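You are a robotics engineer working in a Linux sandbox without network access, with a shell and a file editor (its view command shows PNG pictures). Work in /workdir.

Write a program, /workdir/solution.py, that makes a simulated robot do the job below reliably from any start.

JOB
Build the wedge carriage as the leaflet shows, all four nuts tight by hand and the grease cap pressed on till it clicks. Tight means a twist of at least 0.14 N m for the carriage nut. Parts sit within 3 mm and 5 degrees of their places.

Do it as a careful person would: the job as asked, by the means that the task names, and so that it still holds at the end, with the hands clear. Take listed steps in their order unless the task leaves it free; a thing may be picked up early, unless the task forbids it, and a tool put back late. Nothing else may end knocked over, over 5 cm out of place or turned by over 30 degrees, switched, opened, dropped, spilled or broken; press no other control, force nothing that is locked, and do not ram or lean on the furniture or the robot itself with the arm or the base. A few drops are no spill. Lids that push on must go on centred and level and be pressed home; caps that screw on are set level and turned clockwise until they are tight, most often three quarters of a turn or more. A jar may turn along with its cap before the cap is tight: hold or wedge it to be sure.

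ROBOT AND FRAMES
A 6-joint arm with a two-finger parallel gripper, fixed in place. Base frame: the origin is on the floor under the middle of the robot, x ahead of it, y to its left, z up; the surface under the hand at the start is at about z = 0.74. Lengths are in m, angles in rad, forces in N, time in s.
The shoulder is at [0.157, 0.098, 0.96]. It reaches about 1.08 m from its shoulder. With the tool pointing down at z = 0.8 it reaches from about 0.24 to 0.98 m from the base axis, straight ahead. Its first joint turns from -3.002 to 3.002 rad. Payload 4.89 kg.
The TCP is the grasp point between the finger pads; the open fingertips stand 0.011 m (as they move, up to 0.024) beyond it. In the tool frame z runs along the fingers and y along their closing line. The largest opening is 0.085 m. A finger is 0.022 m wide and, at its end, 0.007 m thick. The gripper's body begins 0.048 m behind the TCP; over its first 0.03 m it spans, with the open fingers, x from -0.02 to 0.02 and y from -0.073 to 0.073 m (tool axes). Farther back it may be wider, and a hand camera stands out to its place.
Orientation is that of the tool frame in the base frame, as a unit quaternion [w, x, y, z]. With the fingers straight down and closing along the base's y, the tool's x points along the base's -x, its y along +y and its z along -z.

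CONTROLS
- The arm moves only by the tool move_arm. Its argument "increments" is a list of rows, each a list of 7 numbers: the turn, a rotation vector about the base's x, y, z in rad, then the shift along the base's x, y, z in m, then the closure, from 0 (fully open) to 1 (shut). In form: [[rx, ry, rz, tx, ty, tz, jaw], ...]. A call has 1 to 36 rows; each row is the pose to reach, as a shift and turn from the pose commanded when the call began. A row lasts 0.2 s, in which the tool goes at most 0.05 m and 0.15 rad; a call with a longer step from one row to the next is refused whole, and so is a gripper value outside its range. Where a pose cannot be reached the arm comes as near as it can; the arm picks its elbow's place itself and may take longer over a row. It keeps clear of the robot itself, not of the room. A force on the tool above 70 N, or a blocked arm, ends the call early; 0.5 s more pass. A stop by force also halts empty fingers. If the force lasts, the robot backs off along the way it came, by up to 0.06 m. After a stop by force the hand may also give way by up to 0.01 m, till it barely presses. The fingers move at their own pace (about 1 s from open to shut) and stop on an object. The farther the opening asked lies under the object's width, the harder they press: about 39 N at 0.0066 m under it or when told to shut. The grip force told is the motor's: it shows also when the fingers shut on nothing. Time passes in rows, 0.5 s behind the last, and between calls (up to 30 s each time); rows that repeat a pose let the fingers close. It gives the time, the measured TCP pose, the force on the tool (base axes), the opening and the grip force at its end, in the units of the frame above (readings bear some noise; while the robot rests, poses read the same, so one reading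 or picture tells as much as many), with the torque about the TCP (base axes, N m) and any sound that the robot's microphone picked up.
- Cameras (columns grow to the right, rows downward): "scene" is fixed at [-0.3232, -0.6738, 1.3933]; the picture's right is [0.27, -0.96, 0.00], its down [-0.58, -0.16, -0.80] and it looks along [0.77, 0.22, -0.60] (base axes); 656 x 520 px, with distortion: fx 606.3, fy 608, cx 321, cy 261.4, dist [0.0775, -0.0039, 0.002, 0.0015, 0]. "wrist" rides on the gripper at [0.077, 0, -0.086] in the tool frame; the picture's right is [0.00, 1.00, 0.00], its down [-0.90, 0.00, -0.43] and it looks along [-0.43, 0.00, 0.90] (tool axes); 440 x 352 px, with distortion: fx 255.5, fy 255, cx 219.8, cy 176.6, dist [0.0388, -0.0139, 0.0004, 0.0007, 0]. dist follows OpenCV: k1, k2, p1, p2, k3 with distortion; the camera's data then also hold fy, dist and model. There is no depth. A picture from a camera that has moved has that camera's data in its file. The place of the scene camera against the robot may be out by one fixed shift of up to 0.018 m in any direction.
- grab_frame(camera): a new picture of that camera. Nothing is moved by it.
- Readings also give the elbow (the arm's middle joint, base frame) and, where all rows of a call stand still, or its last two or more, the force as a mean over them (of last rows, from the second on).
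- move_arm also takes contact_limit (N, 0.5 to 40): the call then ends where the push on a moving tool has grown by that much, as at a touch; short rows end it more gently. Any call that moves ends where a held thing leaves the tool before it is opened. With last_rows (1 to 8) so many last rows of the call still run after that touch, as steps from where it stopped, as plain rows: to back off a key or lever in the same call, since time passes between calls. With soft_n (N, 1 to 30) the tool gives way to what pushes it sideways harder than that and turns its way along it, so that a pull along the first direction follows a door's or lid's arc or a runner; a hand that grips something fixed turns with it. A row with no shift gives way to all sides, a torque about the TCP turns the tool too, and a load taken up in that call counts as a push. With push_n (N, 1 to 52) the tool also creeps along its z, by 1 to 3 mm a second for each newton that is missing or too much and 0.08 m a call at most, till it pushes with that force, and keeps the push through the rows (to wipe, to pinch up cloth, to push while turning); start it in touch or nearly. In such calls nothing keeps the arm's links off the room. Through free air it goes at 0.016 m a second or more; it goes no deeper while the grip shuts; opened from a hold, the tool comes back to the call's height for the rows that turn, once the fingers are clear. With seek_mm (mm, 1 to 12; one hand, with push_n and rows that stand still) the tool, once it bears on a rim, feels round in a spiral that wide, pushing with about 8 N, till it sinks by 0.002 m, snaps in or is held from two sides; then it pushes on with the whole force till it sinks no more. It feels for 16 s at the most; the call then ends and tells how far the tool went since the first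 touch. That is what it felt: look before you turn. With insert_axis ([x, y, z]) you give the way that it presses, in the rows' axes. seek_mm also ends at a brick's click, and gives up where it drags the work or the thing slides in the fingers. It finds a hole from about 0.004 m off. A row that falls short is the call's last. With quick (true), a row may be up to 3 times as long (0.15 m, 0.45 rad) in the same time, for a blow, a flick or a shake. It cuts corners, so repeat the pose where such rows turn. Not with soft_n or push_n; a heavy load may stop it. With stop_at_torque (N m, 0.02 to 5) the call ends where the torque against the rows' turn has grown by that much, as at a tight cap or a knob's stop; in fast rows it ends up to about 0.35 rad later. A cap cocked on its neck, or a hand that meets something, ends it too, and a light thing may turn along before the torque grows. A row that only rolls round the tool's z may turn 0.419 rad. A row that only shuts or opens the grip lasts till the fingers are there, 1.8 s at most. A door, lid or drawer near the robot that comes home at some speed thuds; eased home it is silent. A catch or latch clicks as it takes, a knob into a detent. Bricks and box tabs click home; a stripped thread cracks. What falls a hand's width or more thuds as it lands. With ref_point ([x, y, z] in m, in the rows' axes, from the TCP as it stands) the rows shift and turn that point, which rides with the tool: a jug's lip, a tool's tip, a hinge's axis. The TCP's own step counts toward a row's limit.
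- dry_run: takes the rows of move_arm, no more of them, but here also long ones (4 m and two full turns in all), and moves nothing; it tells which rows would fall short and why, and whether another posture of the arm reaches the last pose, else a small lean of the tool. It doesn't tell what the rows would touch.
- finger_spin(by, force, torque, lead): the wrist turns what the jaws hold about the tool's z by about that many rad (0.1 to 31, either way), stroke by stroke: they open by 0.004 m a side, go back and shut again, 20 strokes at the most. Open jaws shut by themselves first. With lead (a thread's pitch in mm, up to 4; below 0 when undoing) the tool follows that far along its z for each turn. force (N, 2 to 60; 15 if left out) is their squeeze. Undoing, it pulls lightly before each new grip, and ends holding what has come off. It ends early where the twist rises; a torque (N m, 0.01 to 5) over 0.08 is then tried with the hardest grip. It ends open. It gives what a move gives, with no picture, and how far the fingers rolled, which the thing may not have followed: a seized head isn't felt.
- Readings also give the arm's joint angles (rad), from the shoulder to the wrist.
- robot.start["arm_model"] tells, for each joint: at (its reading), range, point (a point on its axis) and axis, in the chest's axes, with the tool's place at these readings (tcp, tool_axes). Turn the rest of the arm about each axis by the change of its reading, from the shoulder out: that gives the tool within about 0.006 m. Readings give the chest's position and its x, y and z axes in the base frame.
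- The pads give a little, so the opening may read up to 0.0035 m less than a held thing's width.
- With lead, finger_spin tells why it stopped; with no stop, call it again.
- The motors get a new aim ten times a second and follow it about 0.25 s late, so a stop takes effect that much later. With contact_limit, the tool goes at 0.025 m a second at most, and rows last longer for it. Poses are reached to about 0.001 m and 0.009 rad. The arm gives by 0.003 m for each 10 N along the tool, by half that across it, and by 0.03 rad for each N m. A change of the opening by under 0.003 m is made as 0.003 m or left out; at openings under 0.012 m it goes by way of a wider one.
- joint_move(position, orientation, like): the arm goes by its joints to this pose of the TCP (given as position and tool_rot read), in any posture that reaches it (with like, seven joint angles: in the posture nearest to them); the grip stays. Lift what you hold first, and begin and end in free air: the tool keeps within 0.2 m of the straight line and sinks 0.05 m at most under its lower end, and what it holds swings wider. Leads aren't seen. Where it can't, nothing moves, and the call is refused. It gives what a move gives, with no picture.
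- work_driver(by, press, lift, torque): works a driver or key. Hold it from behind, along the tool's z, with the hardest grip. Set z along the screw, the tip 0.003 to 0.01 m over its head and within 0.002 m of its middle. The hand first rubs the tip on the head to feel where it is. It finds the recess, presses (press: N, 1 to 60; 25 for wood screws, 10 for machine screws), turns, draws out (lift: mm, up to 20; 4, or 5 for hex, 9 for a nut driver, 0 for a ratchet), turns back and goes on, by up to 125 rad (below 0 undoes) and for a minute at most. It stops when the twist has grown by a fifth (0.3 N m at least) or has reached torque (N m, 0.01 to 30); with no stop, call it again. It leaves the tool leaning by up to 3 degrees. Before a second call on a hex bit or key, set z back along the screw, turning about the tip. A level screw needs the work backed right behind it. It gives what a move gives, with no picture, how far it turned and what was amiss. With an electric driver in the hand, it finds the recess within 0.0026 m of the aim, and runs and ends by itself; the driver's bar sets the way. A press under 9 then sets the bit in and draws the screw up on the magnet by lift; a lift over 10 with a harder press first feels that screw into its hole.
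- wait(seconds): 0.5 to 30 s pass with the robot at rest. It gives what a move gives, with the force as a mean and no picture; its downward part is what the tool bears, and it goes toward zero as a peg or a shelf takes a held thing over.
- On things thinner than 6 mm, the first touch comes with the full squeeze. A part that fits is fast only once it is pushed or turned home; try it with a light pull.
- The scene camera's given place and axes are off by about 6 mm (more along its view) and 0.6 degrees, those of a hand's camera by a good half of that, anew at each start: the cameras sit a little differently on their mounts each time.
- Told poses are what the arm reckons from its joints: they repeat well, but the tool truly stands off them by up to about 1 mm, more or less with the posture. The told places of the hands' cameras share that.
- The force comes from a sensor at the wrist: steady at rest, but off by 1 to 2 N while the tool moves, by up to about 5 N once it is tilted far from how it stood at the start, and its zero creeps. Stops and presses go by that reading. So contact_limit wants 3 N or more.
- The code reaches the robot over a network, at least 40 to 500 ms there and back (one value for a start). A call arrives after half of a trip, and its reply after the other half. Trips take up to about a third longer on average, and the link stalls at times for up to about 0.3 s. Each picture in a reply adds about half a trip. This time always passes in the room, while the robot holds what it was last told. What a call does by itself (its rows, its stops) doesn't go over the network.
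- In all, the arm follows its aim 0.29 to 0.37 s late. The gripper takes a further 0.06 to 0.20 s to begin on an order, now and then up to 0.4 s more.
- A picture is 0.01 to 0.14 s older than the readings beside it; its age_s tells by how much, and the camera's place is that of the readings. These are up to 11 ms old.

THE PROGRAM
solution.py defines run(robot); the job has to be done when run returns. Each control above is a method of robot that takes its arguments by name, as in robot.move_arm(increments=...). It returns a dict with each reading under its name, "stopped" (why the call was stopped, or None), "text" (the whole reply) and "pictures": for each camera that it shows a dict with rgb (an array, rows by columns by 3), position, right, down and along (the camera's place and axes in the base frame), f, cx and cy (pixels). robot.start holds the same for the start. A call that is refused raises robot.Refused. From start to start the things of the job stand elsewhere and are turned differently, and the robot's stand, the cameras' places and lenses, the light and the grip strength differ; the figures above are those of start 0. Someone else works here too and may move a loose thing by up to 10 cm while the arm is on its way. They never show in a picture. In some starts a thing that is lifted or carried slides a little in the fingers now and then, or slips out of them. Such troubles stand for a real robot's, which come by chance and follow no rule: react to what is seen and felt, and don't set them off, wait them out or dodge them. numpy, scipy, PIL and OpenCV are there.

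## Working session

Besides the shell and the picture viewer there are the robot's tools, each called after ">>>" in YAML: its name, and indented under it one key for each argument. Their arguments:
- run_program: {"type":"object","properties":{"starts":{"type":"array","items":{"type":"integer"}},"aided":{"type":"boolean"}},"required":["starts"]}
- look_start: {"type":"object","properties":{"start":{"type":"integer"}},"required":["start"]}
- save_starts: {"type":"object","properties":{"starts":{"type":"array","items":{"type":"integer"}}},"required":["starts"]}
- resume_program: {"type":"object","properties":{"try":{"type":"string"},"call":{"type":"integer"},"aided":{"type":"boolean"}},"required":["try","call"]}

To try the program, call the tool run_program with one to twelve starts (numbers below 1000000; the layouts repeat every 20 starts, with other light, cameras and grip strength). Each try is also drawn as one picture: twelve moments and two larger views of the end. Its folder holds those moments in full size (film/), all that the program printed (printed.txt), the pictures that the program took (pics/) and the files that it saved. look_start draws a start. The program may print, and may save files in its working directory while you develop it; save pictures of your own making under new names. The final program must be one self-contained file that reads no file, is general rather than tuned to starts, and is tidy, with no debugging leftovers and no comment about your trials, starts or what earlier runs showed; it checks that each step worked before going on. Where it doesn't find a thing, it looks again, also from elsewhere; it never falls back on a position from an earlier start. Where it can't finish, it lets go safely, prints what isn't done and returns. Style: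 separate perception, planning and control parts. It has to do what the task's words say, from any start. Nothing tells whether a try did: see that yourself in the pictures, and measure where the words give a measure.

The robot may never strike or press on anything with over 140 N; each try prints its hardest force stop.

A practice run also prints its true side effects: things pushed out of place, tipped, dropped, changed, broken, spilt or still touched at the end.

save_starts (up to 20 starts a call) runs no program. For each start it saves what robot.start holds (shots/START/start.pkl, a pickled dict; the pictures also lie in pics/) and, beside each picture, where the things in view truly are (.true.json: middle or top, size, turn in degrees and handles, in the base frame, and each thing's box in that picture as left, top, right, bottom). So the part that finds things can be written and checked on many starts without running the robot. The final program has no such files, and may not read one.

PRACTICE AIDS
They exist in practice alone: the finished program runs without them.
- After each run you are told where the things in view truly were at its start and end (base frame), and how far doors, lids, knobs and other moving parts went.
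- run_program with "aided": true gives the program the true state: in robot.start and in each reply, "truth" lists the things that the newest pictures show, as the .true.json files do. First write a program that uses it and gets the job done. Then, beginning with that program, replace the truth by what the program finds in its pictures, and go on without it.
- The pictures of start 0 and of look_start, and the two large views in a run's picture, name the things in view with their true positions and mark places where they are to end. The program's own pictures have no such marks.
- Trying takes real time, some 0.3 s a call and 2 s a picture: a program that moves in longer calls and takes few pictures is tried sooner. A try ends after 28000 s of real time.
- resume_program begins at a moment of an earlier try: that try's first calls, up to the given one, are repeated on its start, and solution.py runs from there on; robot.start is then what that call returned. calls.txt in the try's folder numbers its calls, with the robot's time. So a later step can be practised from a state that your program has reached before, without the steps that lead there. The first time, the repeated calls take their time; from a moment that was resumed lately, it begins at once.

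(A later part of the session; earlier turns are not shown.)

View /workdir/tmp/a.png

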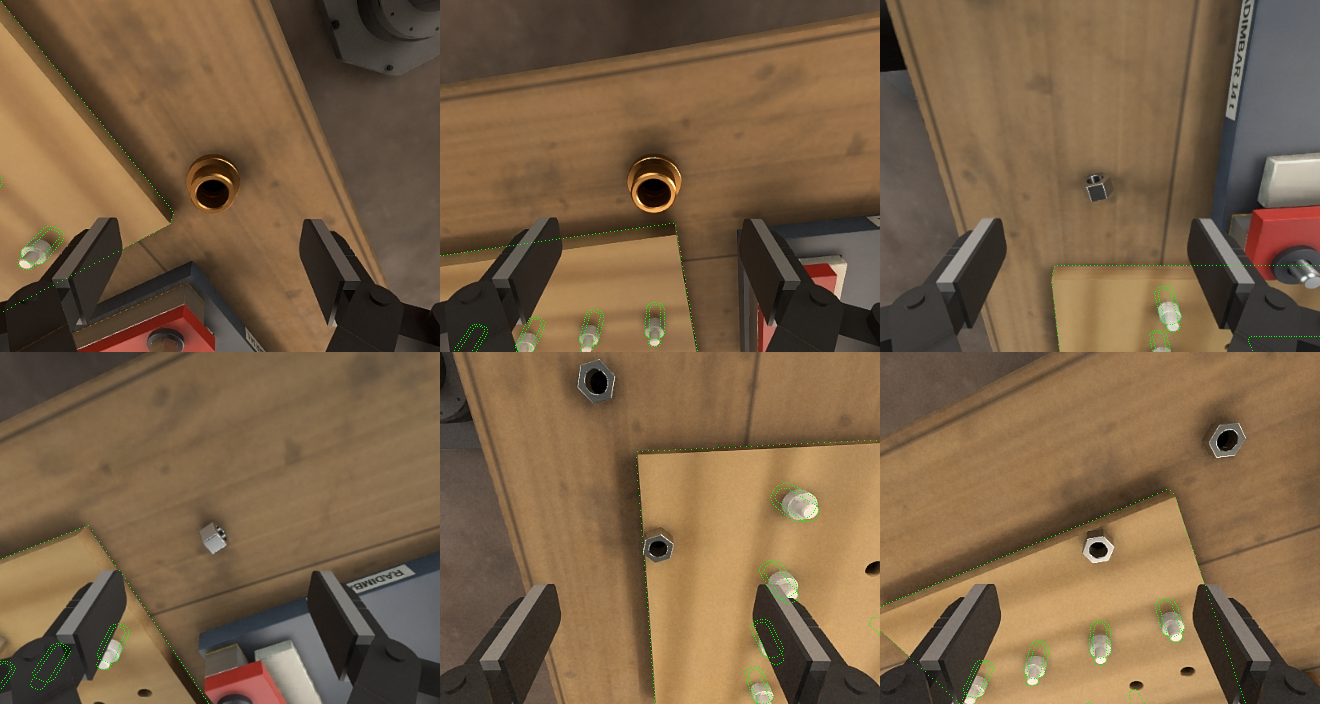

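```bash
cd /workdir && ls && wc -l src/* && cat build.sh && cat src/f_job.py
```

```text
__pycache__
build.sh
dev.py
exp.py
final.py
k.py
main.py
meas.py
mont.py
n.sh
off.py
pics
q.sh
res.py
resume.txt
runs
s.sh
shots
sm.py
solution.py
src
src_v1
src_v2
src_v3
src_v4
start0
tmp
truth.pkl
x1.py
x2.py
x3.py
x4.py
x5.py
x6.py
x7.py
   396 src/a_parts.py
   484 src/b_see.py
   351 src/c_find.py
   455 src/d_plan.py
   125 src/e_arm.py
   471 src/f_job.py
    97 src/z_dev.py
  2379 total
#!/bin/bash
cd /workdir; cat src/[a-z]_*.py > main.py
cat src/[a-y]_*.py | grep -v '#dev$' > final.py
if [ "$1" = dev ]; then cp main.py solution.py; fi
if [ "$1" = final ]; then cp final.py solution.py; fi
python -m pyflakes final.py 2>/dev/null; python -c "import main, final"


# ======================================================================================
# The job
# ======================================================================================

HIGH_Z, SURVEY_Z = BENCH_Z + 0.3, BENCH_Z + 0.21
SQUEEZE = 7 * MM
SURE = 2.0              # the worth of the part that the robot is working with
PRESS_FORCE, NUT_TORQUE, NUT_LEAD = 50, 0.25, 1.5
SEARCH = np.array([(0, 0), (0, 0), (0.7, 0), (-0.7, 0), (0, 0.7), (0, -0.7),
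                   (1, 1), (-1, -1), (1, -1), (-1, 1), (0, 1.8), (0, -1.8)]) * MM


class Job:
    def __init__(self, robot):
        self.arm = Arm(robot)
        self.layout = Layout()
        self.reference = None       # the held part as the camera last showed it
        self.trail = None           # where the part in work was, if the robot has lost track of it
        self.begun = False          # whether it may have been left in its slot
        self.tried = []             # the places from which a part was to be taken for the slot in work

    # ---- moving and looking -----------------------------------------------------------

    def obstacles(self):
        return Obstacles(self.layout.solids())

    def travel(self, goal):
        arm = self.arm
        stopped = arm.follow(route(arm.aim, goal, arm.opening, self.obstacles(), arm.held))
        if not stopped and not arm.is_at(goal):
            stopped = arm.go(goal)
        if stopped:
            raise Setback(f"the arm was stopped on its way: {stopped}")

    def rise(self):
        arm = self.arm
        arm.go(raised(arm.aim, arm.opening, arm.held), 0.015)

    def look_from(self, poses):
        pictures = []
        for pose in poses:
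            if not self.arm.held:
                self.arm.opening = FULL_OPENING
            with contextlib.suppress(Short):
                self.travel(pose)
            picture = self.arm.look()
            pictures.append(picture.without([self.arm.held.at(picture.tool).corners] if self.arm.held else []))
        return pictures

    def look_at(self, place, distance, turns=(-1.2, 0, 1.2)):
        views = views_of(place, turns, distance, self.obstacles())
        if views and posture(self.arm.aim).roll < 0:
            views.reverse()
        return self.look_from(views)

    def clear_views(self, poses):
        obstacles = self.obstacles()
        return [pose for pose in poses if room(obstacles, pose, FULL_OPENING) > 0.02]

    # ---- getting to know the bench ----------------------------------------------------

    def find_plate(self):
        """Looks down from high up, to one side and the other, till the plate shows."""
        self.arm.go(shifted(self.arm.aim, UP * max(0.0, HIGH_Z - self.arm.aim[2, 3])))
        first = outward(self.arm.aim[:3, 3])
        toward = -np.sign(first + 0.6)
        for distance, step in itertools.product((0.5, 0.7), (0, 1, 2, -1, 3, -2, 4)):
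            direction = first + 0.4 * toward * step
            pictures = self.look_from([make_pose(polar(distance, direction, HIGH_Z), tool_axes(direction))])
            self.layout.plate = Sight(pictures, polar(distance, direction, 0), 0.45, 0.0015).plate()
            if self.layout.plate:
                return
        raise Setback("the carriage plate wasn't found")

    def find_leaflet(self):
        """It stands tall, so it is looked for from over its top."""
        layout, pictures = self.layout, []
        direction = outward(layout.plate.middle)
        for distance, spread, turned, least in ((0.8, 0.4, 1.57, 0.5), (0.66, -0.7, 0.0, 0.4), (0.8, 0.9, -1.57, 0.25)):
            pictures += self.look_from(filter(reachable, sweep(distance, direction, spread, HIGH_Z, turned)))
            layout.leaflet = likest([Sight(pictures, polar(0.8, direction, 0), 0.6, 0.0015).leaflet(), layout.leaflet])
            if layout.leaflet and layout.leaflet.worth > least:
                return
        raise Setback("the leaflet wasn't found")

    def calibrate(self):
        plate = self.layout.plate
        pictures = self.look_from(self.clear_views(calibration_views(plate)))
        mount, pose, match = fit_mount(plate.pose, pictures)
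        note("calibrated", len(pictures), mount[:3, 3], pose[:3, 3], bearing(pose[:, 0]) / DEG, round(match, 2))  #dev
        if match < 0.6:
            raise Setback("the pictures of the plate don't agree")
        self.arm.mount, plate.pose = mount, on_bench(pose)

    def gauge(self):
        """Touches the plate, so that heights on it are known as the arm reads them."""
        arm, plate = self.arm, self.layout.plate
        tool = make_pose(carry(plate.pose, (0, 0, PLATE_TOP + finger_reach(0))), tool_axes(outward(plate.middle)))
        arm.opening = 0.0
        self.travel(shifted(tool, 0.06 * UP))
        if arm.feel(shifted(tool, 6 * MM * UP), 5, 5 * MM) or not arm.feel(shifted(tool, -4 * MM * UP)):
            raise Setback("the plate's top isn't at the height that the pictures show")
        plate.pose[2, 3] += (arm.pose - tool)[2, 3]
        note("gauged", plate.pose[2, 3])  #dev
        self.rise()

    def survey(self, other_way=False):
        direction, turned = outward(self.layout.plate.middle), -1.57 if other_way else 1.57
        poses = sweep(0.55, direction, 1.1, SURVEY_Z, turned)
        for pose in sweep(0.8, direction, -0.9, SURVEY_Z, -turned):
            poses += self.clear_views([pose, shifted(pose, (HIGH_Z - SURVEY_Z) * UP)])[:1]
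        pictures = self.look_from(self.clear_views(poses))
        Sight(pictures, polar(0.55, direction, 0), 0.72, 0.0015).take_stock(self.layout)

    def check_plate(self, picture):
        """Whether the plate still is where it was; if not, it is found again."""
        layout, plate = self.layout, self.layout.plate
        covers = [thing.corners for thing in layout.fitted + [self.arm.held.at(picture.tool)]]
        fit = fit_shape(PLATE.faces, plate.pose, [picture.without(covers)], (0.002, 0.002, 0, 0, 0, 0.01), (4, 2, 1.5))
        note("   plate", np.round(difference(fit.pose, plate.pose)[[0, 1, 5]] * 1000, 2), round(fit.match, 2), fit.points)  #dev
        if fit.points < 40 or fit.match > 0.4 and apart(fit.pose[:, 3], plate.pose[:, 3]) < 1.5 * MM:
            return True
        pictures = self.look_at(plate.middle, 0.19)
        found = Sight(pictures, plate.middle, 0.35, 0.0015).plate() or plate
        fit = fit_shape(PLATE.faces, found.pose, pictures, (0.004, 0.004, 0.001, 0, 0, 0.03))
        note("   plate again", np.round(difference(fit.pose, plate.pose)[[0, 1, 5]] * 1000, 2), round(fit.match, 2), fit.points)  #dev
        if fit.match < 0.4:
            raise Setback("the plate isn't where it was")
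        plate.pose = on_bench(fit.pose, plate.pose[2, 3])
        return False

    # ---- finding a part ---------------------------------------------------------------

    def search(self, slot, place, guess=None):
        """Parts for a slot that new pictures show: close round a guess, or else widely round a place."""
        kind, seat = slot.kind, self.layout.plate.pose @ slot.pose
        place = place if guess else np.r_[place[:2], BENCH_Z]
        distance, half, cell = (0.19, 0.22, 0.0012) if not guess else \
            (0.08, 0.11, 0.0007) if kind.is_bar else (0.06, 0.055, 0.0007)
        hints = [guess] if guess else []
        if apart(place, seat[:, 3]) < half / 2:
            hints += [Thing(kind, shifted(seat, height * UP)) for height in (0, slot.short)]
        found = Sight(self.look_at(place, distance), place, half, cell).find(kind, self.layout, hints)
        note("  search", kind.name, distance, brief(found), truth_of(kind, place, half))  #dev
        return [thing for thing in found[:3] if thing.worth > 0.4]

    def guesses(self, slot):
        """Whatever may be a loose part for this slot: what is known, then what more looking turns up."""
        kind, layout = slot.kind, self.layout
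        if self.begun:
            yield Thing(kind, layout.plate.pose @ slot.pose)
        if self.trail is not None:
            for place in search_places(layout, self.trail)[:6]:
                yield from self.search(slot, place)
        for surveys in range(3):
            if surveys:
                self.survey(other_way=surveys == 1)
            for guess in layout.known(kind):
                layout.loose.remove(guess)
                yield guess
                yield from self.search(slot, guess.middle)
        for place in search_places(layout, layout.plate.middle):
            yield from self.search(slot, place)

    def locate(self, slot):
        """A loose part for this slot, seen from close by.

        A find that led nowhere is trusted less each time; the longer the search, the fainter a likeness will do.
        """
        for count, guess in enumerate(self.guesses(slot)):
            for thing in self.search(slot, guess.middle, guess):
                if thing.worth - 0.04 * self.tries_at(thing) > max(0.55 - 0.012 * count, 0.45):
                    thing.worth = SURE
                    self.layout.loose.append(thing)
                    self.trail, self.begun, self.tried = None, False, self.tried + [thing.middle]
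                    return thing
        self.tried = []
        raise Missing(f"no {slot.kind.name} was found")

    def tries_at(self, thing):
        return sum(apart(thing.middle, place) < 0.01 for place in self.tried)

    # ---- taking it --------------------------------------------------------------------

    def close_on(self, thing, grasp):
        """Puts the fingers round a part and shuts them; gives the part in the tool's frame."""
        arm = self.arm
        clear = grasp.before(thing.corners[:, 2].max() + 8 * MM - lowest(grasp.tool, grasp.opening))
        self.layout.shunned.append(grasp.tool)
        arm.opening = grasp.opening
        self.travel(raised(clear, grasp.opening))
        arm.grip(grasp.opening)
        if not arm.feel(clear, 6, 5 * MM):
            arm.feel(grasp.before(-3 * MM), 4) if grasp.skims else arm.feel(grasp.tool, 6, 3 * MM)
        note("  reached", np.round(difference(arm.pose, grasp.tool) * 1000, 1), arm.force, "skims", grasp.skims, "opening", grasp.opening)  #dev
        if (arm.pose - grasp.tool)[2, 3] > 2.5 * MM:
            raise Setback(f"the fingers met something beside the {thing.kind.name}")
        arm.grip(max(grasp.width - SQUEEZE, 0.0))
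        held = thing.at(inverse(arm.pose))
        if thing.kind.is_bar and abs(held.pose[1, 1]) > 0.9:
            held.pose = squared(held.pose)
        held.pose[1, 3] -= held.middle[1]
        return held

    def pick(self, thing, grasp, square=False):
        arm = self.arm
        held = self.close_on(thing, grasp)
        sound = -4.5 * MM < arm.width - grasp.width < 2.5 * MM
        note("  closed", arm.width, "of", grasp.width)  #dev
        if sound and square:
            picture = arm.look()
            self.reference = held_fit(held, picture)
            shift = image_shift(held, self.reference.pose, picture)
            sound = self.reference.match > 0.4 and shift < 5
            note("  picked", thing.kind.name, "w", arm.width, "at", np.round(thing.at(inverse(arm.pose)).middle * 1000, 2), "fit", np.round(difference(self.reference.pose, held.pose) * 1000, 1), round(self.reference.match, 2), self.reference.points, "shift", round(shift, 1))  #dev
        if not sound:
            arm.grip(grasp.opening)
            raise Setback(f"the {thing.kind.name} isn't between the fingers as it should be")
        self.layout.loose.remove(thing)
        arm.held = held
        self.rise()

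    def check_slide(self, picture):
        """Whether the held part still sits as it did. A bar's new pose is taken over."""
        held, before = self.arm.held, Thing(self.arm.held.kind, self.reference.pose)
        fit = slid_fit(before, picture)
        shift = image_shift(before, fit.pose, picture)
        note("   slide", np.round(difference(fit.pose, before.pose) * 1000, 1), round(fit.match, 2), "shift", round(shift, 1))  #dev
        if fit.match < 0.45 if held.kind.is_bar else fit.match > 0.6 and shift > 3:
            raise Setback(f"the {held.kind.name} has shifted in the fingers")
        if shift < 1.5 or not held.kind.is_bar:
            return True
        held.pose, self.reference = fit.pose @ inverse(before.pose) @ held.pose, fit
        return False

    def let_go(self):
        arm = self.arm
        arm.held = None
        arm.grip(arm.width + RELEASE)
        arm.go(shifted(arm.aim, -0.02 * arm.aim[:3, 2]), 0.01)
        self.rise()

    def set_down(self, landing):
        arm = self.arm
        self.layout.shunned.append(landing)
        self.travel(raised(landing, arm.opening, arm.held))
        if not arm.feel(shifted(landing, 12 * MM * UP), 5, 5 * MM):
            arm.feel(landing)
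        note("  set down", np.round(difference(arm.pose, landing) * 1000, 1), arm.force, brief([arm.held.at(arm.pose)]))  #dev
        self.layout.loose.append(Thing(arm.held.kind, arm.pose @ arm.held.pose, SURE))
        self.let_go()

    def drag(self, thing, start, end):
        arm, stroke = self.arm, (end - start)[:3, 3]
        self.layout.shunned.append(start)
        arm.opening = 0.0
        self.travel(raised(start, 0.0))
        arm.grip(0.0)
        if arm.feel(shifted(start, 6 * MM * UP), 5, 5 * MM) or not arm.feel(shifted(start, -5 * MM * UP), 4):
            raise Setback(f"the {thing.kind.name}'s top isn't where it seems to be")
        arm.follow([shifted(arm.aim, -UP * (16 if thing.kind.is_bar else 6) / STIFFNESS)] * 3)
        arm.go(shifted(arm.aim, stroke), 4 * MM, contact_limit=15)
        note("  dragged", np.round((arm.aim - start)[:3, 3] * 1000), "of", np.round(stroke * 1000), arm.force)  #dev
        thing.pose = shifted(thing.pose, (arm.aim - start)[:3, 3] * (1, 1, 0))
        self.rise()

    def put_right(self, thing):
        """Leaves a part that can't be taken squarely in a better place or attitude."""
        layout = self.layout
        if thing.kind is NUT and thing.tilt > 80 * DEG and self.tries_at(thing) % 2 == 0:
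            thing.pose = crosswise(thing)
        drag_first = (thing.upright and thing.kind not in (DOWEL, NUT, CAP)) != (self.tries_at(thing) % 3 == 0)
        for plan_for in (dragging, regrasp) if drag_first else (regrasp, dragging):
            plan = plan_for(thing, layout)
            note("  rearrange", thing.kind.name, plan_for.__name__, plan and (describe(thing, *plan) if plan_for is regrasp else (plan[0][:3, 3], (plan[1] - plan[0])[:3, 3])))  #dev
            if plan and plan_for is dragging:
                return self.drag(thing, *plan)
            if plan:
                self.pick(thing, plan[0])
                return self.set_down(plan[1])
        thing.worth, layout.shunned = 0.0, []
        raise Setback(f"the {thing.kind.name} can't be taken where it lies")

    def fetch(self, slot):
        """Takes a part for this slot squarely; if instead one is in a slot already, that slot is given."""
        layout = self.layout
        for _ in range(8):
            thing = self.locate(slot)
            for other in layout.empty(slot.kind):
                if slot.kind is not NUT and lies_in(thing, other, layout):
                    layout.loose.remove(thing)
                    return other
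            grasp = square_grasp(thing, slot, layout)
            if grasp and slot.kind is NUT and on_stud(thing, layout):
                self.unscrew(thing, grasp)
            elif grasp and (self.tries_at(thing) < 4 or not dragging(thing, layout)):
                return self.pick(thing, grasp, square=True)
            else:
                self.put_right(thing)
        raise Setback(f"the {slot.kind.name} couldn't be put right")

    # ---- putting it in ----------------------------------------------------------------

    def over_seat(self, slot):
        """How far the held part is over its seat."""
        return (self.arm.pose @ self.arm.held.pose - self.layout.plate.pose @ slot.pose)[2, 3]

    def line_up(self, slot, offset):
        """Brings the held part just over its mouth, and gives the tool's pose for its seat."""
        arm = self.arm
        for _ in range(4):
            seat = fitting(slot, arm.held, self.layout)
            if seat is None:
                break
            seat = shifted(seat, self.layout.plate.pose[:3, :2] @ offset)
            over = shifted(seat, (slot.mouth - slot.seat + 5 * MM) * UP)
            if np.linalg.norm(difference(over, arm.aim)[[0, 1, 3, 4, 5]] * (1, 1, 0.1, 0.1, 0.1)) > 6 * MM:
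                self.travel(raised(over, arm.opening, arm.held))
            self.begun = True
            touched = arm.feel(over, 5, 5 * MM)
            picture = arm.look()
            if self.check_slide(picture) and self.check_plate(picture) and not touched:
                return seat
            arm.rise(6 * MM)
        raise Setback(f"the {slot.kind.name} couldn't be lined up")

    def insert(self, slot):
        arm, kind = self.arm, slot.kind
        inside = slot.mouth - slot.seat - 3 * MM
        last = slot.short - (0 if kind in THIN else 2 * MM)
        for count, offset in enumerate(SEARCH if kind.is_bar else np.zeros((3, 2))):
            seat = self.line_up(slot, offset)
            goal = shifted(seat, last * UP)
            touched = arm.feel(shifted(seat, max(inside - MM, last) * UP), 4)
            note("   entering", np.round(offset * 1000, 1), touched, round(self.over_seat(slot) * 1000, 1), "inside", inside * 1000, arm.force)  #dev
            if kind is NUT and touched:
                return
            if touched and not kind.is_bar and self.over_seat(slot) > inside:
                arm.push(12, seek_mm=2 + count)
                note("   sought", round(self.over_seat(slot) * 1000, 1), np.round(difference(arm.pose, seat) * 1000, 1))  #dev
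                goal[:2, 3] = arm.aim[:2, 3]
            if self.over_seat(slot) < inside and (not kind.is_bar or self.check_slide(arm.look())):
                for force in (6, 10):
                    if self.over_seat(slot) > slot.short + MM:
                        arm.feel(goal, force, 3 * MM)
                note("   down", round(self.over_seat(slot) * 1000, 1), arm.force)  #dev
                if self.over_seat(slot) < max(slot.short + 3 * MM, inside - 0.01):
                    return
            arm.rise(inside + 0.011 - self.over_seat(slot))
        raise Setback(f"the {kind.name} didn't go in")

    def screw_on(self):
        arm = self.arm
        self.trail = arm.held.at(arm.pose).middle
        if not any(arm.spin(1, NUT_TORQUE, NUT_LEAD) for _ in range(5)):
            raise Setback("the nut didn't get tight")
        if arm.width < NUT.width + 5 * MM:
            raise Setback("the nut came off its stud")

    def unscrew(self, nut, grasp):
        """Takes a nut off its stud and leaves it on the bench."""
        arm = self.arm
        held = self.close_on(nut, grasp)
        for _ in range(4):
            arm.spin(-1, 3 * NUT_TORQUE, NUT_LEAD)
            if arm.width < NUT.width + 3 * MM:
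                break
        else:
            raise Setback("the nut didn't come off")
        self.layout.loose.remove(nut)
        arm.grip(NUT.width - SQUEEZE)
        arm.held = held
        self.free_hand()

    def proud(self, slot):
        """How far the part under the fingertips stands over its seat."""
        top = self.layout.plate.pose[2, 3] + slot.seat + slot.kind.height
        return self.arm.pose[2, 3] - finger_reach(self.arm.width) - top

    def seat(self, slot):
        """Feels whether the part is home, and presses a push fit there."""
        arm, kind = self.arm, slot.kind
        tool = pressing(slot, self.layout)
        if tool is None:
            raise Setback(f"the fingers can't get at the {kind.name}")
        arm.opening = kind.straddle
        self.travel(raised(tool, kind.straddle))
        arm.grip(kind.straddle)
        near = shifted(tool, (slot.short * (kind in PUSH_FITS) + 5 * MM) * UP)
        touched = arm.feel(near, 5, 5 * MM) or arm.feel(shifted(tool, -5 * MM * UP))
        note("   touch", touched, round(self.proud(slot) * 1000, 2), arm.force)  #dev
        if touched and kind in PUSH_FITS and self.proud(slot) < slot.mouth - slot.seat - 2 * MM:
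            for force in (PRESS_FORCE, PRESS_FORCE + 2):
                arm.push(force)
                note("   pressed", round(self.proud(slot) * 1000, 2), arm.force)  #dev
                if self.proud(slot) < 0.8 * MM:
                    break
        if not touched or abs(self.proud(slot)) > 1.2 * MM:
            raise Setback(f"the {kind.name} isn't home")

    def fill(self, slot):
        layout = self.layout
        slot = self.fetch(slot) or slot
        if self.arm.held:
            self.insert(slot)
            if slot.kind is NUT:
                self.screw_on()
            self.let_go()
        self.trail = carry(layout.plate.pose, slot.pose[:3, 3])
        self.seat(slot)
        layout.filled.append(slot)
        self.trail, self.begun, self.tried, layout.shunned = None, False, [], []

    # ---- the whole of it --------------------------------------------------------------

    def free_hand(self):
        """Leaves the hand empty and up; what it holds goes on the bench."""
        arm = self.arm
        self.rise()
        if arm.held:
            spots = free_spots(self.layout, arm.held, arm.pose[:3, 3])
            landing = setting_down(arm.held, arm.width, tipping(arm.held, arm.width), spots,
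                                   self.layout.round_about(None))
            if landing is None:
                raise Setback(f"there is no free place for the {arm.held.kind.name}")
            self.set_down(landing)

    def persist(self, step, *arguments, tries=20):
        """Tries a step again and again, each time with the hand free; tells whether it worked."""
        while tries > 0:
            try:
                self.free_hand()
                step(*arguments)
                return True
            except (Setback, self.arm.robot.Refused, ValueError, cv2.error) as setback:
                print(setback)
                note("SETBACK", setback, "" if isinstance(setback, Setback) else traceback.format_exc())  #dev
                tries -= 10 if isinstance(setback, Missing) else 1
                if isinstance(setback, Slip):
                    self.trail = setback.part.middle
        return False

    def prepare(self):
        self.find_plate()
        self.find_leaflet()
        self.calibrate()
        self.gauge()
        self.survey()

    def retire(self):
        self.arm.go(raised(self.arm.aim, self.arm.opening, level=TRAVEL_Z + 0.06))

    def build(self):
        """Fills the slots in the leaflet's order, as far as it can."""
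        going = self.layout.bench or self.persist(self.prepare, tries=3)
        while going and self.layout.empty():
            checkpoint(self)  #dev
            going = self.persist(self.fill, self.layout.empty()[0])


def run(robot):
    job = Job(robot)
    restore(job)  #dev
    try:
        job.build()
    finally:
        job.persist(job.retire, tries=3)
    left = [slot.kind.name for slot in job.layout.empty()]
    print("Not done: " + ", ".join(left) if left else "The wedge carriage is built.")
```

```bash
cd /workdir && cat src/c_find.py
```

```text
# ---- finding things -------------------------------------------------------------------

class Layout:
    """What is known of the bench."""

    def __init__(self):
        self.plate = self.board = self.leaflet = None
        self.loose = []
        self.filled = []
        self.bench = None       # a top view that tells where the bench is
        self.shunned = []       # the tool's poses that have been used for the slot in work

    @property
    def fitted(self):
        return [Thing(slot.kind, self.plate.pose @ slot.pose) for slot in self.filled]

    @property
    def fixtures(self):
        return [thing for thing in (self.plate, self.board, self.leaflet) if thing] + self.fitted

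    def things(self, without=None):
        return [thing for thing in self.fixtures + self.loose if thing is not without]

    def solids(self, without=None):
        return [box(4, 4, BENCH_Z - 0.2, BENCH_Z)] + [solid for thing in self.things(without) for solid in thing.solids]

    def round_about(self, thing):
        """What is in the way when a thing is handled."""
        return Obstacles(self.solids(thing), self.shunned)

    def known(self, kind):
        """The loose parts of a kind, the likest and handiest first."""
        return sorted((thing for thing in self.loose if thing.kind is kind),
                      key=lambda thing: -thing.worth - 0.3 * thing.upright)

    def empty(self, *kinds):
        """The slots that are still to be filled, in their order; only those for some kinds, if any are named."""
        return [slot for slot in SLOTS if slot not in self.filled and (slot.kind in kinds or not kinds)]

    def in_holes(self, points):
        """Whether points are down in one of the plate's empty holes and pockets."""
        points = carry(inverse(self.plate.pose), points)
        hollows = [slot.kind.body[-1].at(slot.pose) for slot in self.empty(PAD, DOWEL, BUSH)]
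        near = np.min([np.ones(len(points))] + [hollow.distances(points) for hollow in hollows], 0) < 2 * MM
        return near & (points[:, 2] < PLATE_TOP - MM)

    def bears(self, places, level):
        """Whether a part can rest on this level at these places."""
        points = np.concatenate([places[..., :2], np.full_like(places[..., :1], BENCH_Z + 5 * MM)], -1)

        def over(thing, margin):
            if thing is None:
                return np.zeros(points.shape[:-1], bool)
            return np.min([solid.distances(points) for solid in thing.solids[:2]], 0) < margin

        if level == RACK_TOP:
            return over(self.board, 0) | (self.board is None)
        if level == BOARD_TOP:
            return over(self.board, 0.002)
        return ~(over(self.board, -0.004) | over(self.plate, -0.004) | over(self.leaflet, 0.003))


def on_bench(pose, z=BENCH_Z):
    """The same place and turn, level at the bench's height."""
    return flat_pose(*pose[:2, 3], z, bearing(pose[:, 0]))


def overlaps(thing, others):
    """Whether a find takes up room that another thing has."""
    points, weights = probes(thing.kind)
    inner = thing.middle + points[weights > 0] @ thing.pose[:3, :3].T
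    inside = [solid.distances(inner) < -MM for other in others for solid in other.solids]
    return np.any(inside, 0).mean() > 0.1 or any(
        solid.distances(a.middle) < 1.5 * MM * (a.kind is b.kind)
        for other in others for a, b in ((thing, other), (other, thing)) for solid in b.solids)


def alike(thing, other):
    """Whether two finds of a kind lie at the same place in the same way."""
    kind = thing.kind
    _, across, axis = (thing.pose * other.pose)[:3, :3].sum(0)
    if kind.is_bar:
        parallel = min(across if kind is KEEPER else abs(across), abs(axis)) > np.cos(2.5 * DEG)
    else:
        parallel = (abs(axis) if kind.reversible or kind is CAP else axis) > np.cos(12 * DEG)
    return parallel and np.linalg.norm(thing.middle - other.middle) < 2 * MM


def likest(things):
    return max(filter(None, things), key=lambda thing: thing.worth, default=None)


def distinct(found, others):
    """The finds that aren't in the place of a better one or of another thing, the likest first."""
    kept = []
    for thing in sorted(found, key=lambda thing: -thing.worth):
        if not overlaps(thing, others + kept):
            kept.append(thing)
    return kept


class Sight:
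    """Some pictures of an area of the bench, and what can be found in them."""

    def __init__(self, pictures, centre, half, cell):
        self.pictures, self.centre, self.half, self.cell = pictures, centre, half, cell
        self._views = {}

    def view(self, height, coarse=1):
        cell = self.cell * coarse
        key = round(height / (4 * cell)), coarse
        if key not in self._views:
            self._views[key] = TopView(self.pictures, self.centre, self.half, BENCH_Z + key[0] * 4 * cell, cell)
        return self._views[key]

    def nearest(self, place, count):
        """The pictures that show a place best."""
        showing = [p for p in self.pictures if p.shows(p.project([place]))[0]]
        return sorted(showing, key=lambda p: np.linalg.norm(p.place - place))[:count]

    def plate(self):
        view, hulls = self.view(PLATE_TOP, 3), [face.corners for face in PLATE.faces[:2]]
        scores = functools.partial(view.contrast, hulls, "blue")
        for _, place, yaw in view.peaks(scores, np.arange(0, 360, 6) * DEG, 0.3, 0.1, 4):
            for picture in self.nearest(place, 3):
                fit = fit_shape(PLATE.faces, flat_pose(*place[:2], BENCH_Z, yaw), [picture],
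                                (0.02, 0.02, 0.005, 0.01, 0.01, 0.1), (14, 9, 5, 3, 2))
                if fit.match > 0.6 and fit.seen > 0.5:
                    return Thing(PLATE, on_bench(fit.pose))
        return None

    def leaflet(self):
        """Told by its foot: a strip of paper with wood before it and at both ends."""
        view, yaws = self.view(0, 3), np.arange(0, 360, 4) * DEG
        strips = ([block(0.41, 0.012, 0, 0, 0, 0.01)], [block(0.41, 0.01, 0, 0, 0, -0.009)],
                  [block(0.02, 0.02, 0, 0, x, 0.0) for x in (-0.235, 0.235)])

        def scores(yaw):
            paper, before, ends = [view.footprint(strip, yaw) == 0 for strip in strips]
            return view.mean("white", paper) * view.mean("wood", before) * view.mean("wood", ends)

        found = []
        for score, place, yaw in view.peaks(scores, yaws, 0.1, 0.03, 5):
            fit = fit_shape(LEAFLET.faces, flat_pose(*place[:2], BENCH_Z, yaw), self.nearest(place, 6),
                            (0.02, 0.02, 0, 0, 0, 0.1), (16, 10, 6, 3, 2))
            found.append(Thing(LEAFLET, fit.pose, (score + fit.match) / 2))
        return likest(found)

    def board(self, shims):
        """Told by a shim on its rack."""
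        poses = [shim.pose @ inverse(flat_pose(*rack, RACK_TOP, yaw))
                 for shim in shims for rack in RACKS for yaw in (-np.pi / 2, np.pi / 2)]
        fits = [fit_shape(BOARD.faces, pose, self.nearest(pose[:3, 3], 6), (0.003, 0.003, 0.001, 0, 0, 0.02),
                          (3, 2, 1.5)) for pose in poses]
        best = max(fits, key=lambda fit: fit.match, default=None)
        return Thing(BOARD, on_bench(best.pose)) if best and best.match > 0.6 else None

    def parts(self, kind, layout):
        """Whatever else looks like a part of this kind that rests on the bench or the board, the likest first."""
        others = [thing for thing in layout.things() if (thing.kind, kind) != (BOARD, WASHER)]
        found = []
        for tilt in (0.0, *kind.toppled):
            rest = resting(kind, tilt)
            hulls = [carry(rest, solid.corners) for solid in kind.body]
            lying = abs(rest[2, 2]) < 0.9
            yaws = np.arange(0, 180, 6 if kind.is_bar else 15) * DEG if kind.is_bar or lying else [0.0]
            height = np.vstack(hulls)[:, 2].max() * (0.7 if lying else 1)
            for level in [0.0, BOARD_TOP] + [RACK_TOP] * (kind in (SHIM, WASHER)):
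                view = self.view(level + height, 2 if kind.is_bar else 1)
                allowed = cv2.resize(np.float32(layout.bears(view.places(3), level)), (view.size, view.size))
                peaks = view.peaks(lambda yaw: view.contrast(hulls, kind.colour, yaw) * allowed,
                                   yaws, 0.15, kind.width, 16)
                for score, place, yaw in peaks:
                    ground = flat_pose(*place[:2], BENCH_Z + level, yaw)
                    if not overlaps(Thing(kind, ground @ rest), others) and len(self.nearest(place, 2)) == 2:
                        found.append(self._fitted(kind, ground, rest, self.nearest(place, 4), score))
        return distinct(found, others)

    @staticmethod
    def _fitted(kind, ground, rest, pictures, score):
        lying = abs(rest[2, 2]) < 0.9
        spread = (0.003, 0.003, 0.0007, 0, 0, 0.2 if kind.period or lying else 0)
        reaches = (6, 3, 1.5, 1.5) if kind.width > 0.025 or lying else (3, 2, 1.5)
        doubtful = {NUT: range(0, 180, 30), BUSH: range(0, 360, 45)} if lying else {NUT: (0, 30), KEEPER: (0, 180)}
        starts = [ground @ flat_pose(0, 0, 0, extra * DEG) @ rest for extra in doubtful.get(kind, (0,))]
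        fit = max((fit_shape(Thing(kind, rest).faces, start, pictures, spread, reaches) for start in starts),
                  key=lambda fit: fit.worth)
        off_level = (fit.pose - starts[0])[2, 3]
        worth = (0.8 * fit.worth + 0.2 * score) * np.interp(abs(off_level), (2 * MM, 5 * MM), (1, 0.6))
        return Thing(kind, shifted(fit.pose, -off_level * UP), worth)

    def strays(self, kind, layout, hints):
        """Whatever else looks like a part of this kind, however it lies, the likest first."""
        cloud = Cloud(kind, self.pictures, layout, self.centre, self.half, max(2.5 * self.cell, 1.5 * MM))
        ground = Obstacles(layout.solids())

        def rated(thing):
            """Beside its edges, it counts whether a part is strange there, and whether it rests on something."""
            thing = settled(thing, ground, self.nearest(thing.middle, 4))
            filled = cloud.scores(thing.middle[None], thing.pose[:3, :3])[0]
            hovering = 0.0 if layout.in_holes(thing.skin).any() else ground.least(thing.skin)
            share = np.interp(filled, (0, 0.25), (0.5, 0.95))
            share *= np.interp(hovering / MM, (-6, -2, 2, 6), (0.6, 1, 1, 0.5))
            if any(alike(thing, hint) for hint in hints):
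                share = max(share, np.interp(filled, (0, 0.1), (0.65, 0.95)))
            elif overlaps(thing, layout.things()[2:]):
                share = 0.0
            return Thing(kind, thing.pose, thing.worth * share)

        found = []
        for guesses in [cloud.guesses(seed) for seed in cloud.seeds(10)] + [[hint] for hint in hints]:
            if guesses[0].worth < 0.08 or len(self.nearest(guesses[0].middle, 2)) < 2:
                continue
            guesses += [guess.at(make_pose(-ground.drop(guess.skin) * UP)) for guess in guesses]
            if kind is KEEPER:
                guesses += [Thing(kind, guess.pose @ flat_pose(0, 0, 0, np.pi)) for guess in guesses]
            pictures = self.nearest(guesses[0].middle, 4)
            if kind is BUSH:
                guesses += [by_its_bore(guess, pictures) for guess in guesses]
            rough = [freely_fitted(guess, pictures, (10, 6, 3) if kind.is_bar else (5, 3)) for guess in guesses]
            found += [rated(freely_fitted(guess, pictures, (5, 3, 3, 1.5, 1.5)))
                      for guess in sorted(rough, key=lambda thing: -thing.worth)[:4]]
        dice = np.random.default_rng(0)
        for best in distinct(found, [])[:2]:
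            for _ in range(40):
                if 0.25 < best.worth < 0.78:
                    tried = freely_fitted(shaken(best, dice), self.nearest(best.middle, 4), (8, 5, 3, 1.5, 1.5))
                    best = likest([best, rated(tried)])
            found.append(best)
        return distinct(found, [])

    def openness(self, cap):
        """How much the pictures that show a cap's underside tell of a dark hole there."""
        total = 0.0
        for picture in self.pictures:
            sight = unit(cap.pose[:3, 3] - picture.place)
            across = unit(np.cross(sight, cap.pose[:3, 2]))
            lines = np.linspace(-1, 1, 5)[:, None, None] * np.cross(sight, across)
            pixels = picture.project(cap.pose[:3, 3] + (lines + np.outer((-5, -1, 1, 5), across)) * MM)
            if sight @ cap.pose[:3, 2] > 0.15 and picture.shows(pixels).all():
                light = sample(picture.tone, pixels)[..., 2]
                total += min((light[:, [0, 3]].min(1) - light[:, 1:3].max(1)).max(), 0.4) - 0.1
        return total

    def find(self, kind, layout, hints):
        """Parts that rest as usual; unless one of them is beyond doubt, also those that lie anyhow."""
        self.pictures = [picture.among(layout.things()) for picture in self.pictures]
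        found = self.parts(kind, layout)
        for stray in [] if found and found[0].worth > 0.8 else self.strays(kind, layout, hints):
            twins = [thing for thing in found if alike(thing, stray)]
            if twins:
                twins[0].worth = max(twins[0].worth, stray.worth)
            else:
                found.append(stray)
        if kind is CAP:
            found = [max(cap, cap.flipped(), key=self.openness) for cap in found]
        return distinct(found, [])

    def take_stock(self, layout):
        """Enters in the layout what lies on the bench."""
        layout.bench = self.view(0, 3)
        layout.leaflet = likest([self.leaflet(), layout.leaflet])
        layout.loose = []
        for kind in (SHIM, KEEPER, PAD, SPACER, WASHER, BUSH, NUT, CAP, DOWEL):
            wanted = len(layout.empty(kind))
            if wanted:
                found = self.parts(kind, layout)
                note("  ", kind.name, " ".join(f"{'' if t.upright else 'L'}{t.worth:.2f}({t.middle[0]:.3f},{t.middle[1]:.3f},{t.middle[2]:.3f})" for t in found[:wanted + 2]))  #dev
                if kind is SHIM:
                    layout.board = self.board(found[:2]) or layout.board
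                layout.loose += [thing for thing in found[:wanted] if thing.worth > 0.45]


def plain(faces):
    """The same faces for any background."""
    return [Face(face.corners, ANY, face.mark) for face in faces]


def shaken(thing, dice):
    """A part's pose changed at random, mostly in the ways that pictures leave in doubt."""
    shifts, turns = ((8, 3, 3), (0.4, 0.08, 0.05)) if thing.kind.is_bar else ((2, 2, 2), (0.4, 0.4, 0.4))
    change = dice.normal(0, [np.array(shifts) * MM, turns]) * dice.uniform(0.3, 1.5) @ thing.pose[:3, :3].T
    return Thing(thing.kind, nudged(thing.pose, change.ravel(), thing.kind.height / 2 * UP))


def crosswise(nut):
    """The other pose that a nut on edge may have: the flat on its top is square."""
    return nudged(nut.pose, np.r_[0, 0, 0, 90 * DEG * UP], NUT.height / 2 * UP)


def by_its_bore(guess, pictures):
    """A dark bore is found from farther off than a shiny outline."""
    bores, tilt = [face for face in BUSH.sides if face.cue == DARK], 0.3 * (abs(guess.pose[2, 2]) < 0.99)
    fit = fit_shape(bores, guess.pose, pictures, (0.006, 0.006, 0.006, tilt, tilt, tilt), (14, 7, 3))
    return Thing(guess.kind, fit.pose)


def freely_fitted(guess, pictures, reaches):
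    """The part that fits the pictures near a guess; a round one that is nearly upright is taken as upright."""
    kind = guess.kind
    tilt = 0.2 if kind.is_bar or not guess.upright else 0.0
    faces = guess.faces if kind in (KEEPER, BUSH) else plain(guess.faces)
    fit = fit_shape(faces, guess.pose, pictures, (0.004, 0.004, 0.006, tilt, tilt, 0.2), reaches)
    thing = Thing(kind, fit.pose, fit.worth)
    thing = thing.flipped() if fit.pose[2, 2] < 0 and kind is not BUSH else thing
    if not kind.is_bar and thing.tilt < 8 * DEG:
        thing.pose = flat_pose(*thing.middle - kind.height / 2 * UP, bearing(thing.pose[:, 0]))
    return thing


def settled(thing, ground, pictures):
    """A part that lies nearly flat, laid flat on what is under it."""
    flat = Thing(thing.kind, flat_pose(*thing.middle - thing.kind.height / 2 * UP, bearing(thing.pose[:, 0])))
    drop = ground.drop(flat.skin) if thing.tilt < 5 * DEG and abs(thing.pose[2, 0]) < 1.2 * DEG else np.inf
    if abs(drop) > 3 * MM:
        return thing
    start = shifted(flat.pose, -drop * UP)
    fit = fit_shape(plain(flat.faces), start, pictures, (0.002, 0.002, 0, 0, 0, 0.05), (3, 1.5))
    return Thing(thing.kind, fit.pose, thing.worth)


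def held_fit(held, picture, reaches=(4, 2, 1.5, 1.5)):
    """Where a picture shows the part between the fingers. Only a bar shows how it is tilted."""
    picture, kind = picture.from_tool(), held.kind
    spread = (0.004, 0.0004, 0.004, 0.004, 0.06, 0.004)
    if not kind.is_bar:
        picture.free = np.ones_like(picture.free)
        spread = (0.003, 0.0004, 0.0005, 0, 0, 0.1 * (kind is NUT))
    return fit_shape(plain(kind.faces), held.pose, [picture], spread, reaches)


def slid_fit(held, picture):
    """The same for a part that may have slid far."""
    near = held_fit(held, picture)
    if near.match > 0.75:
        return near
    if held.kind.is_bar:
        far = [held_fit(held, picture, (20, 12, 6, 3, 1.5, 1.5))]
    else:
        far = [held_fit(held.at(make_pose((by * MM, 0, 0))), picture) for by in (-6, -3, 3, 6)]
    best = max(far, key=lambda fit: fit.match)
    return best if best.match > max(near.match + 0.1, 0.6) else near


def image_shift(held, pose, picture):
    """By how many pixels a held part's corners move, on average, if it takes this pose."""
    corners, picture = held.kind.faces[0].corners, picture.from_tool()
    steps = picture.project(carry(pose, corners)) - picture.project(carry(held.pose, corners))
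    return np.linalg.norm(steps, axis=1).mean() if held.kind.is_bar else np.linalg.norm(steps.mean(0))
```

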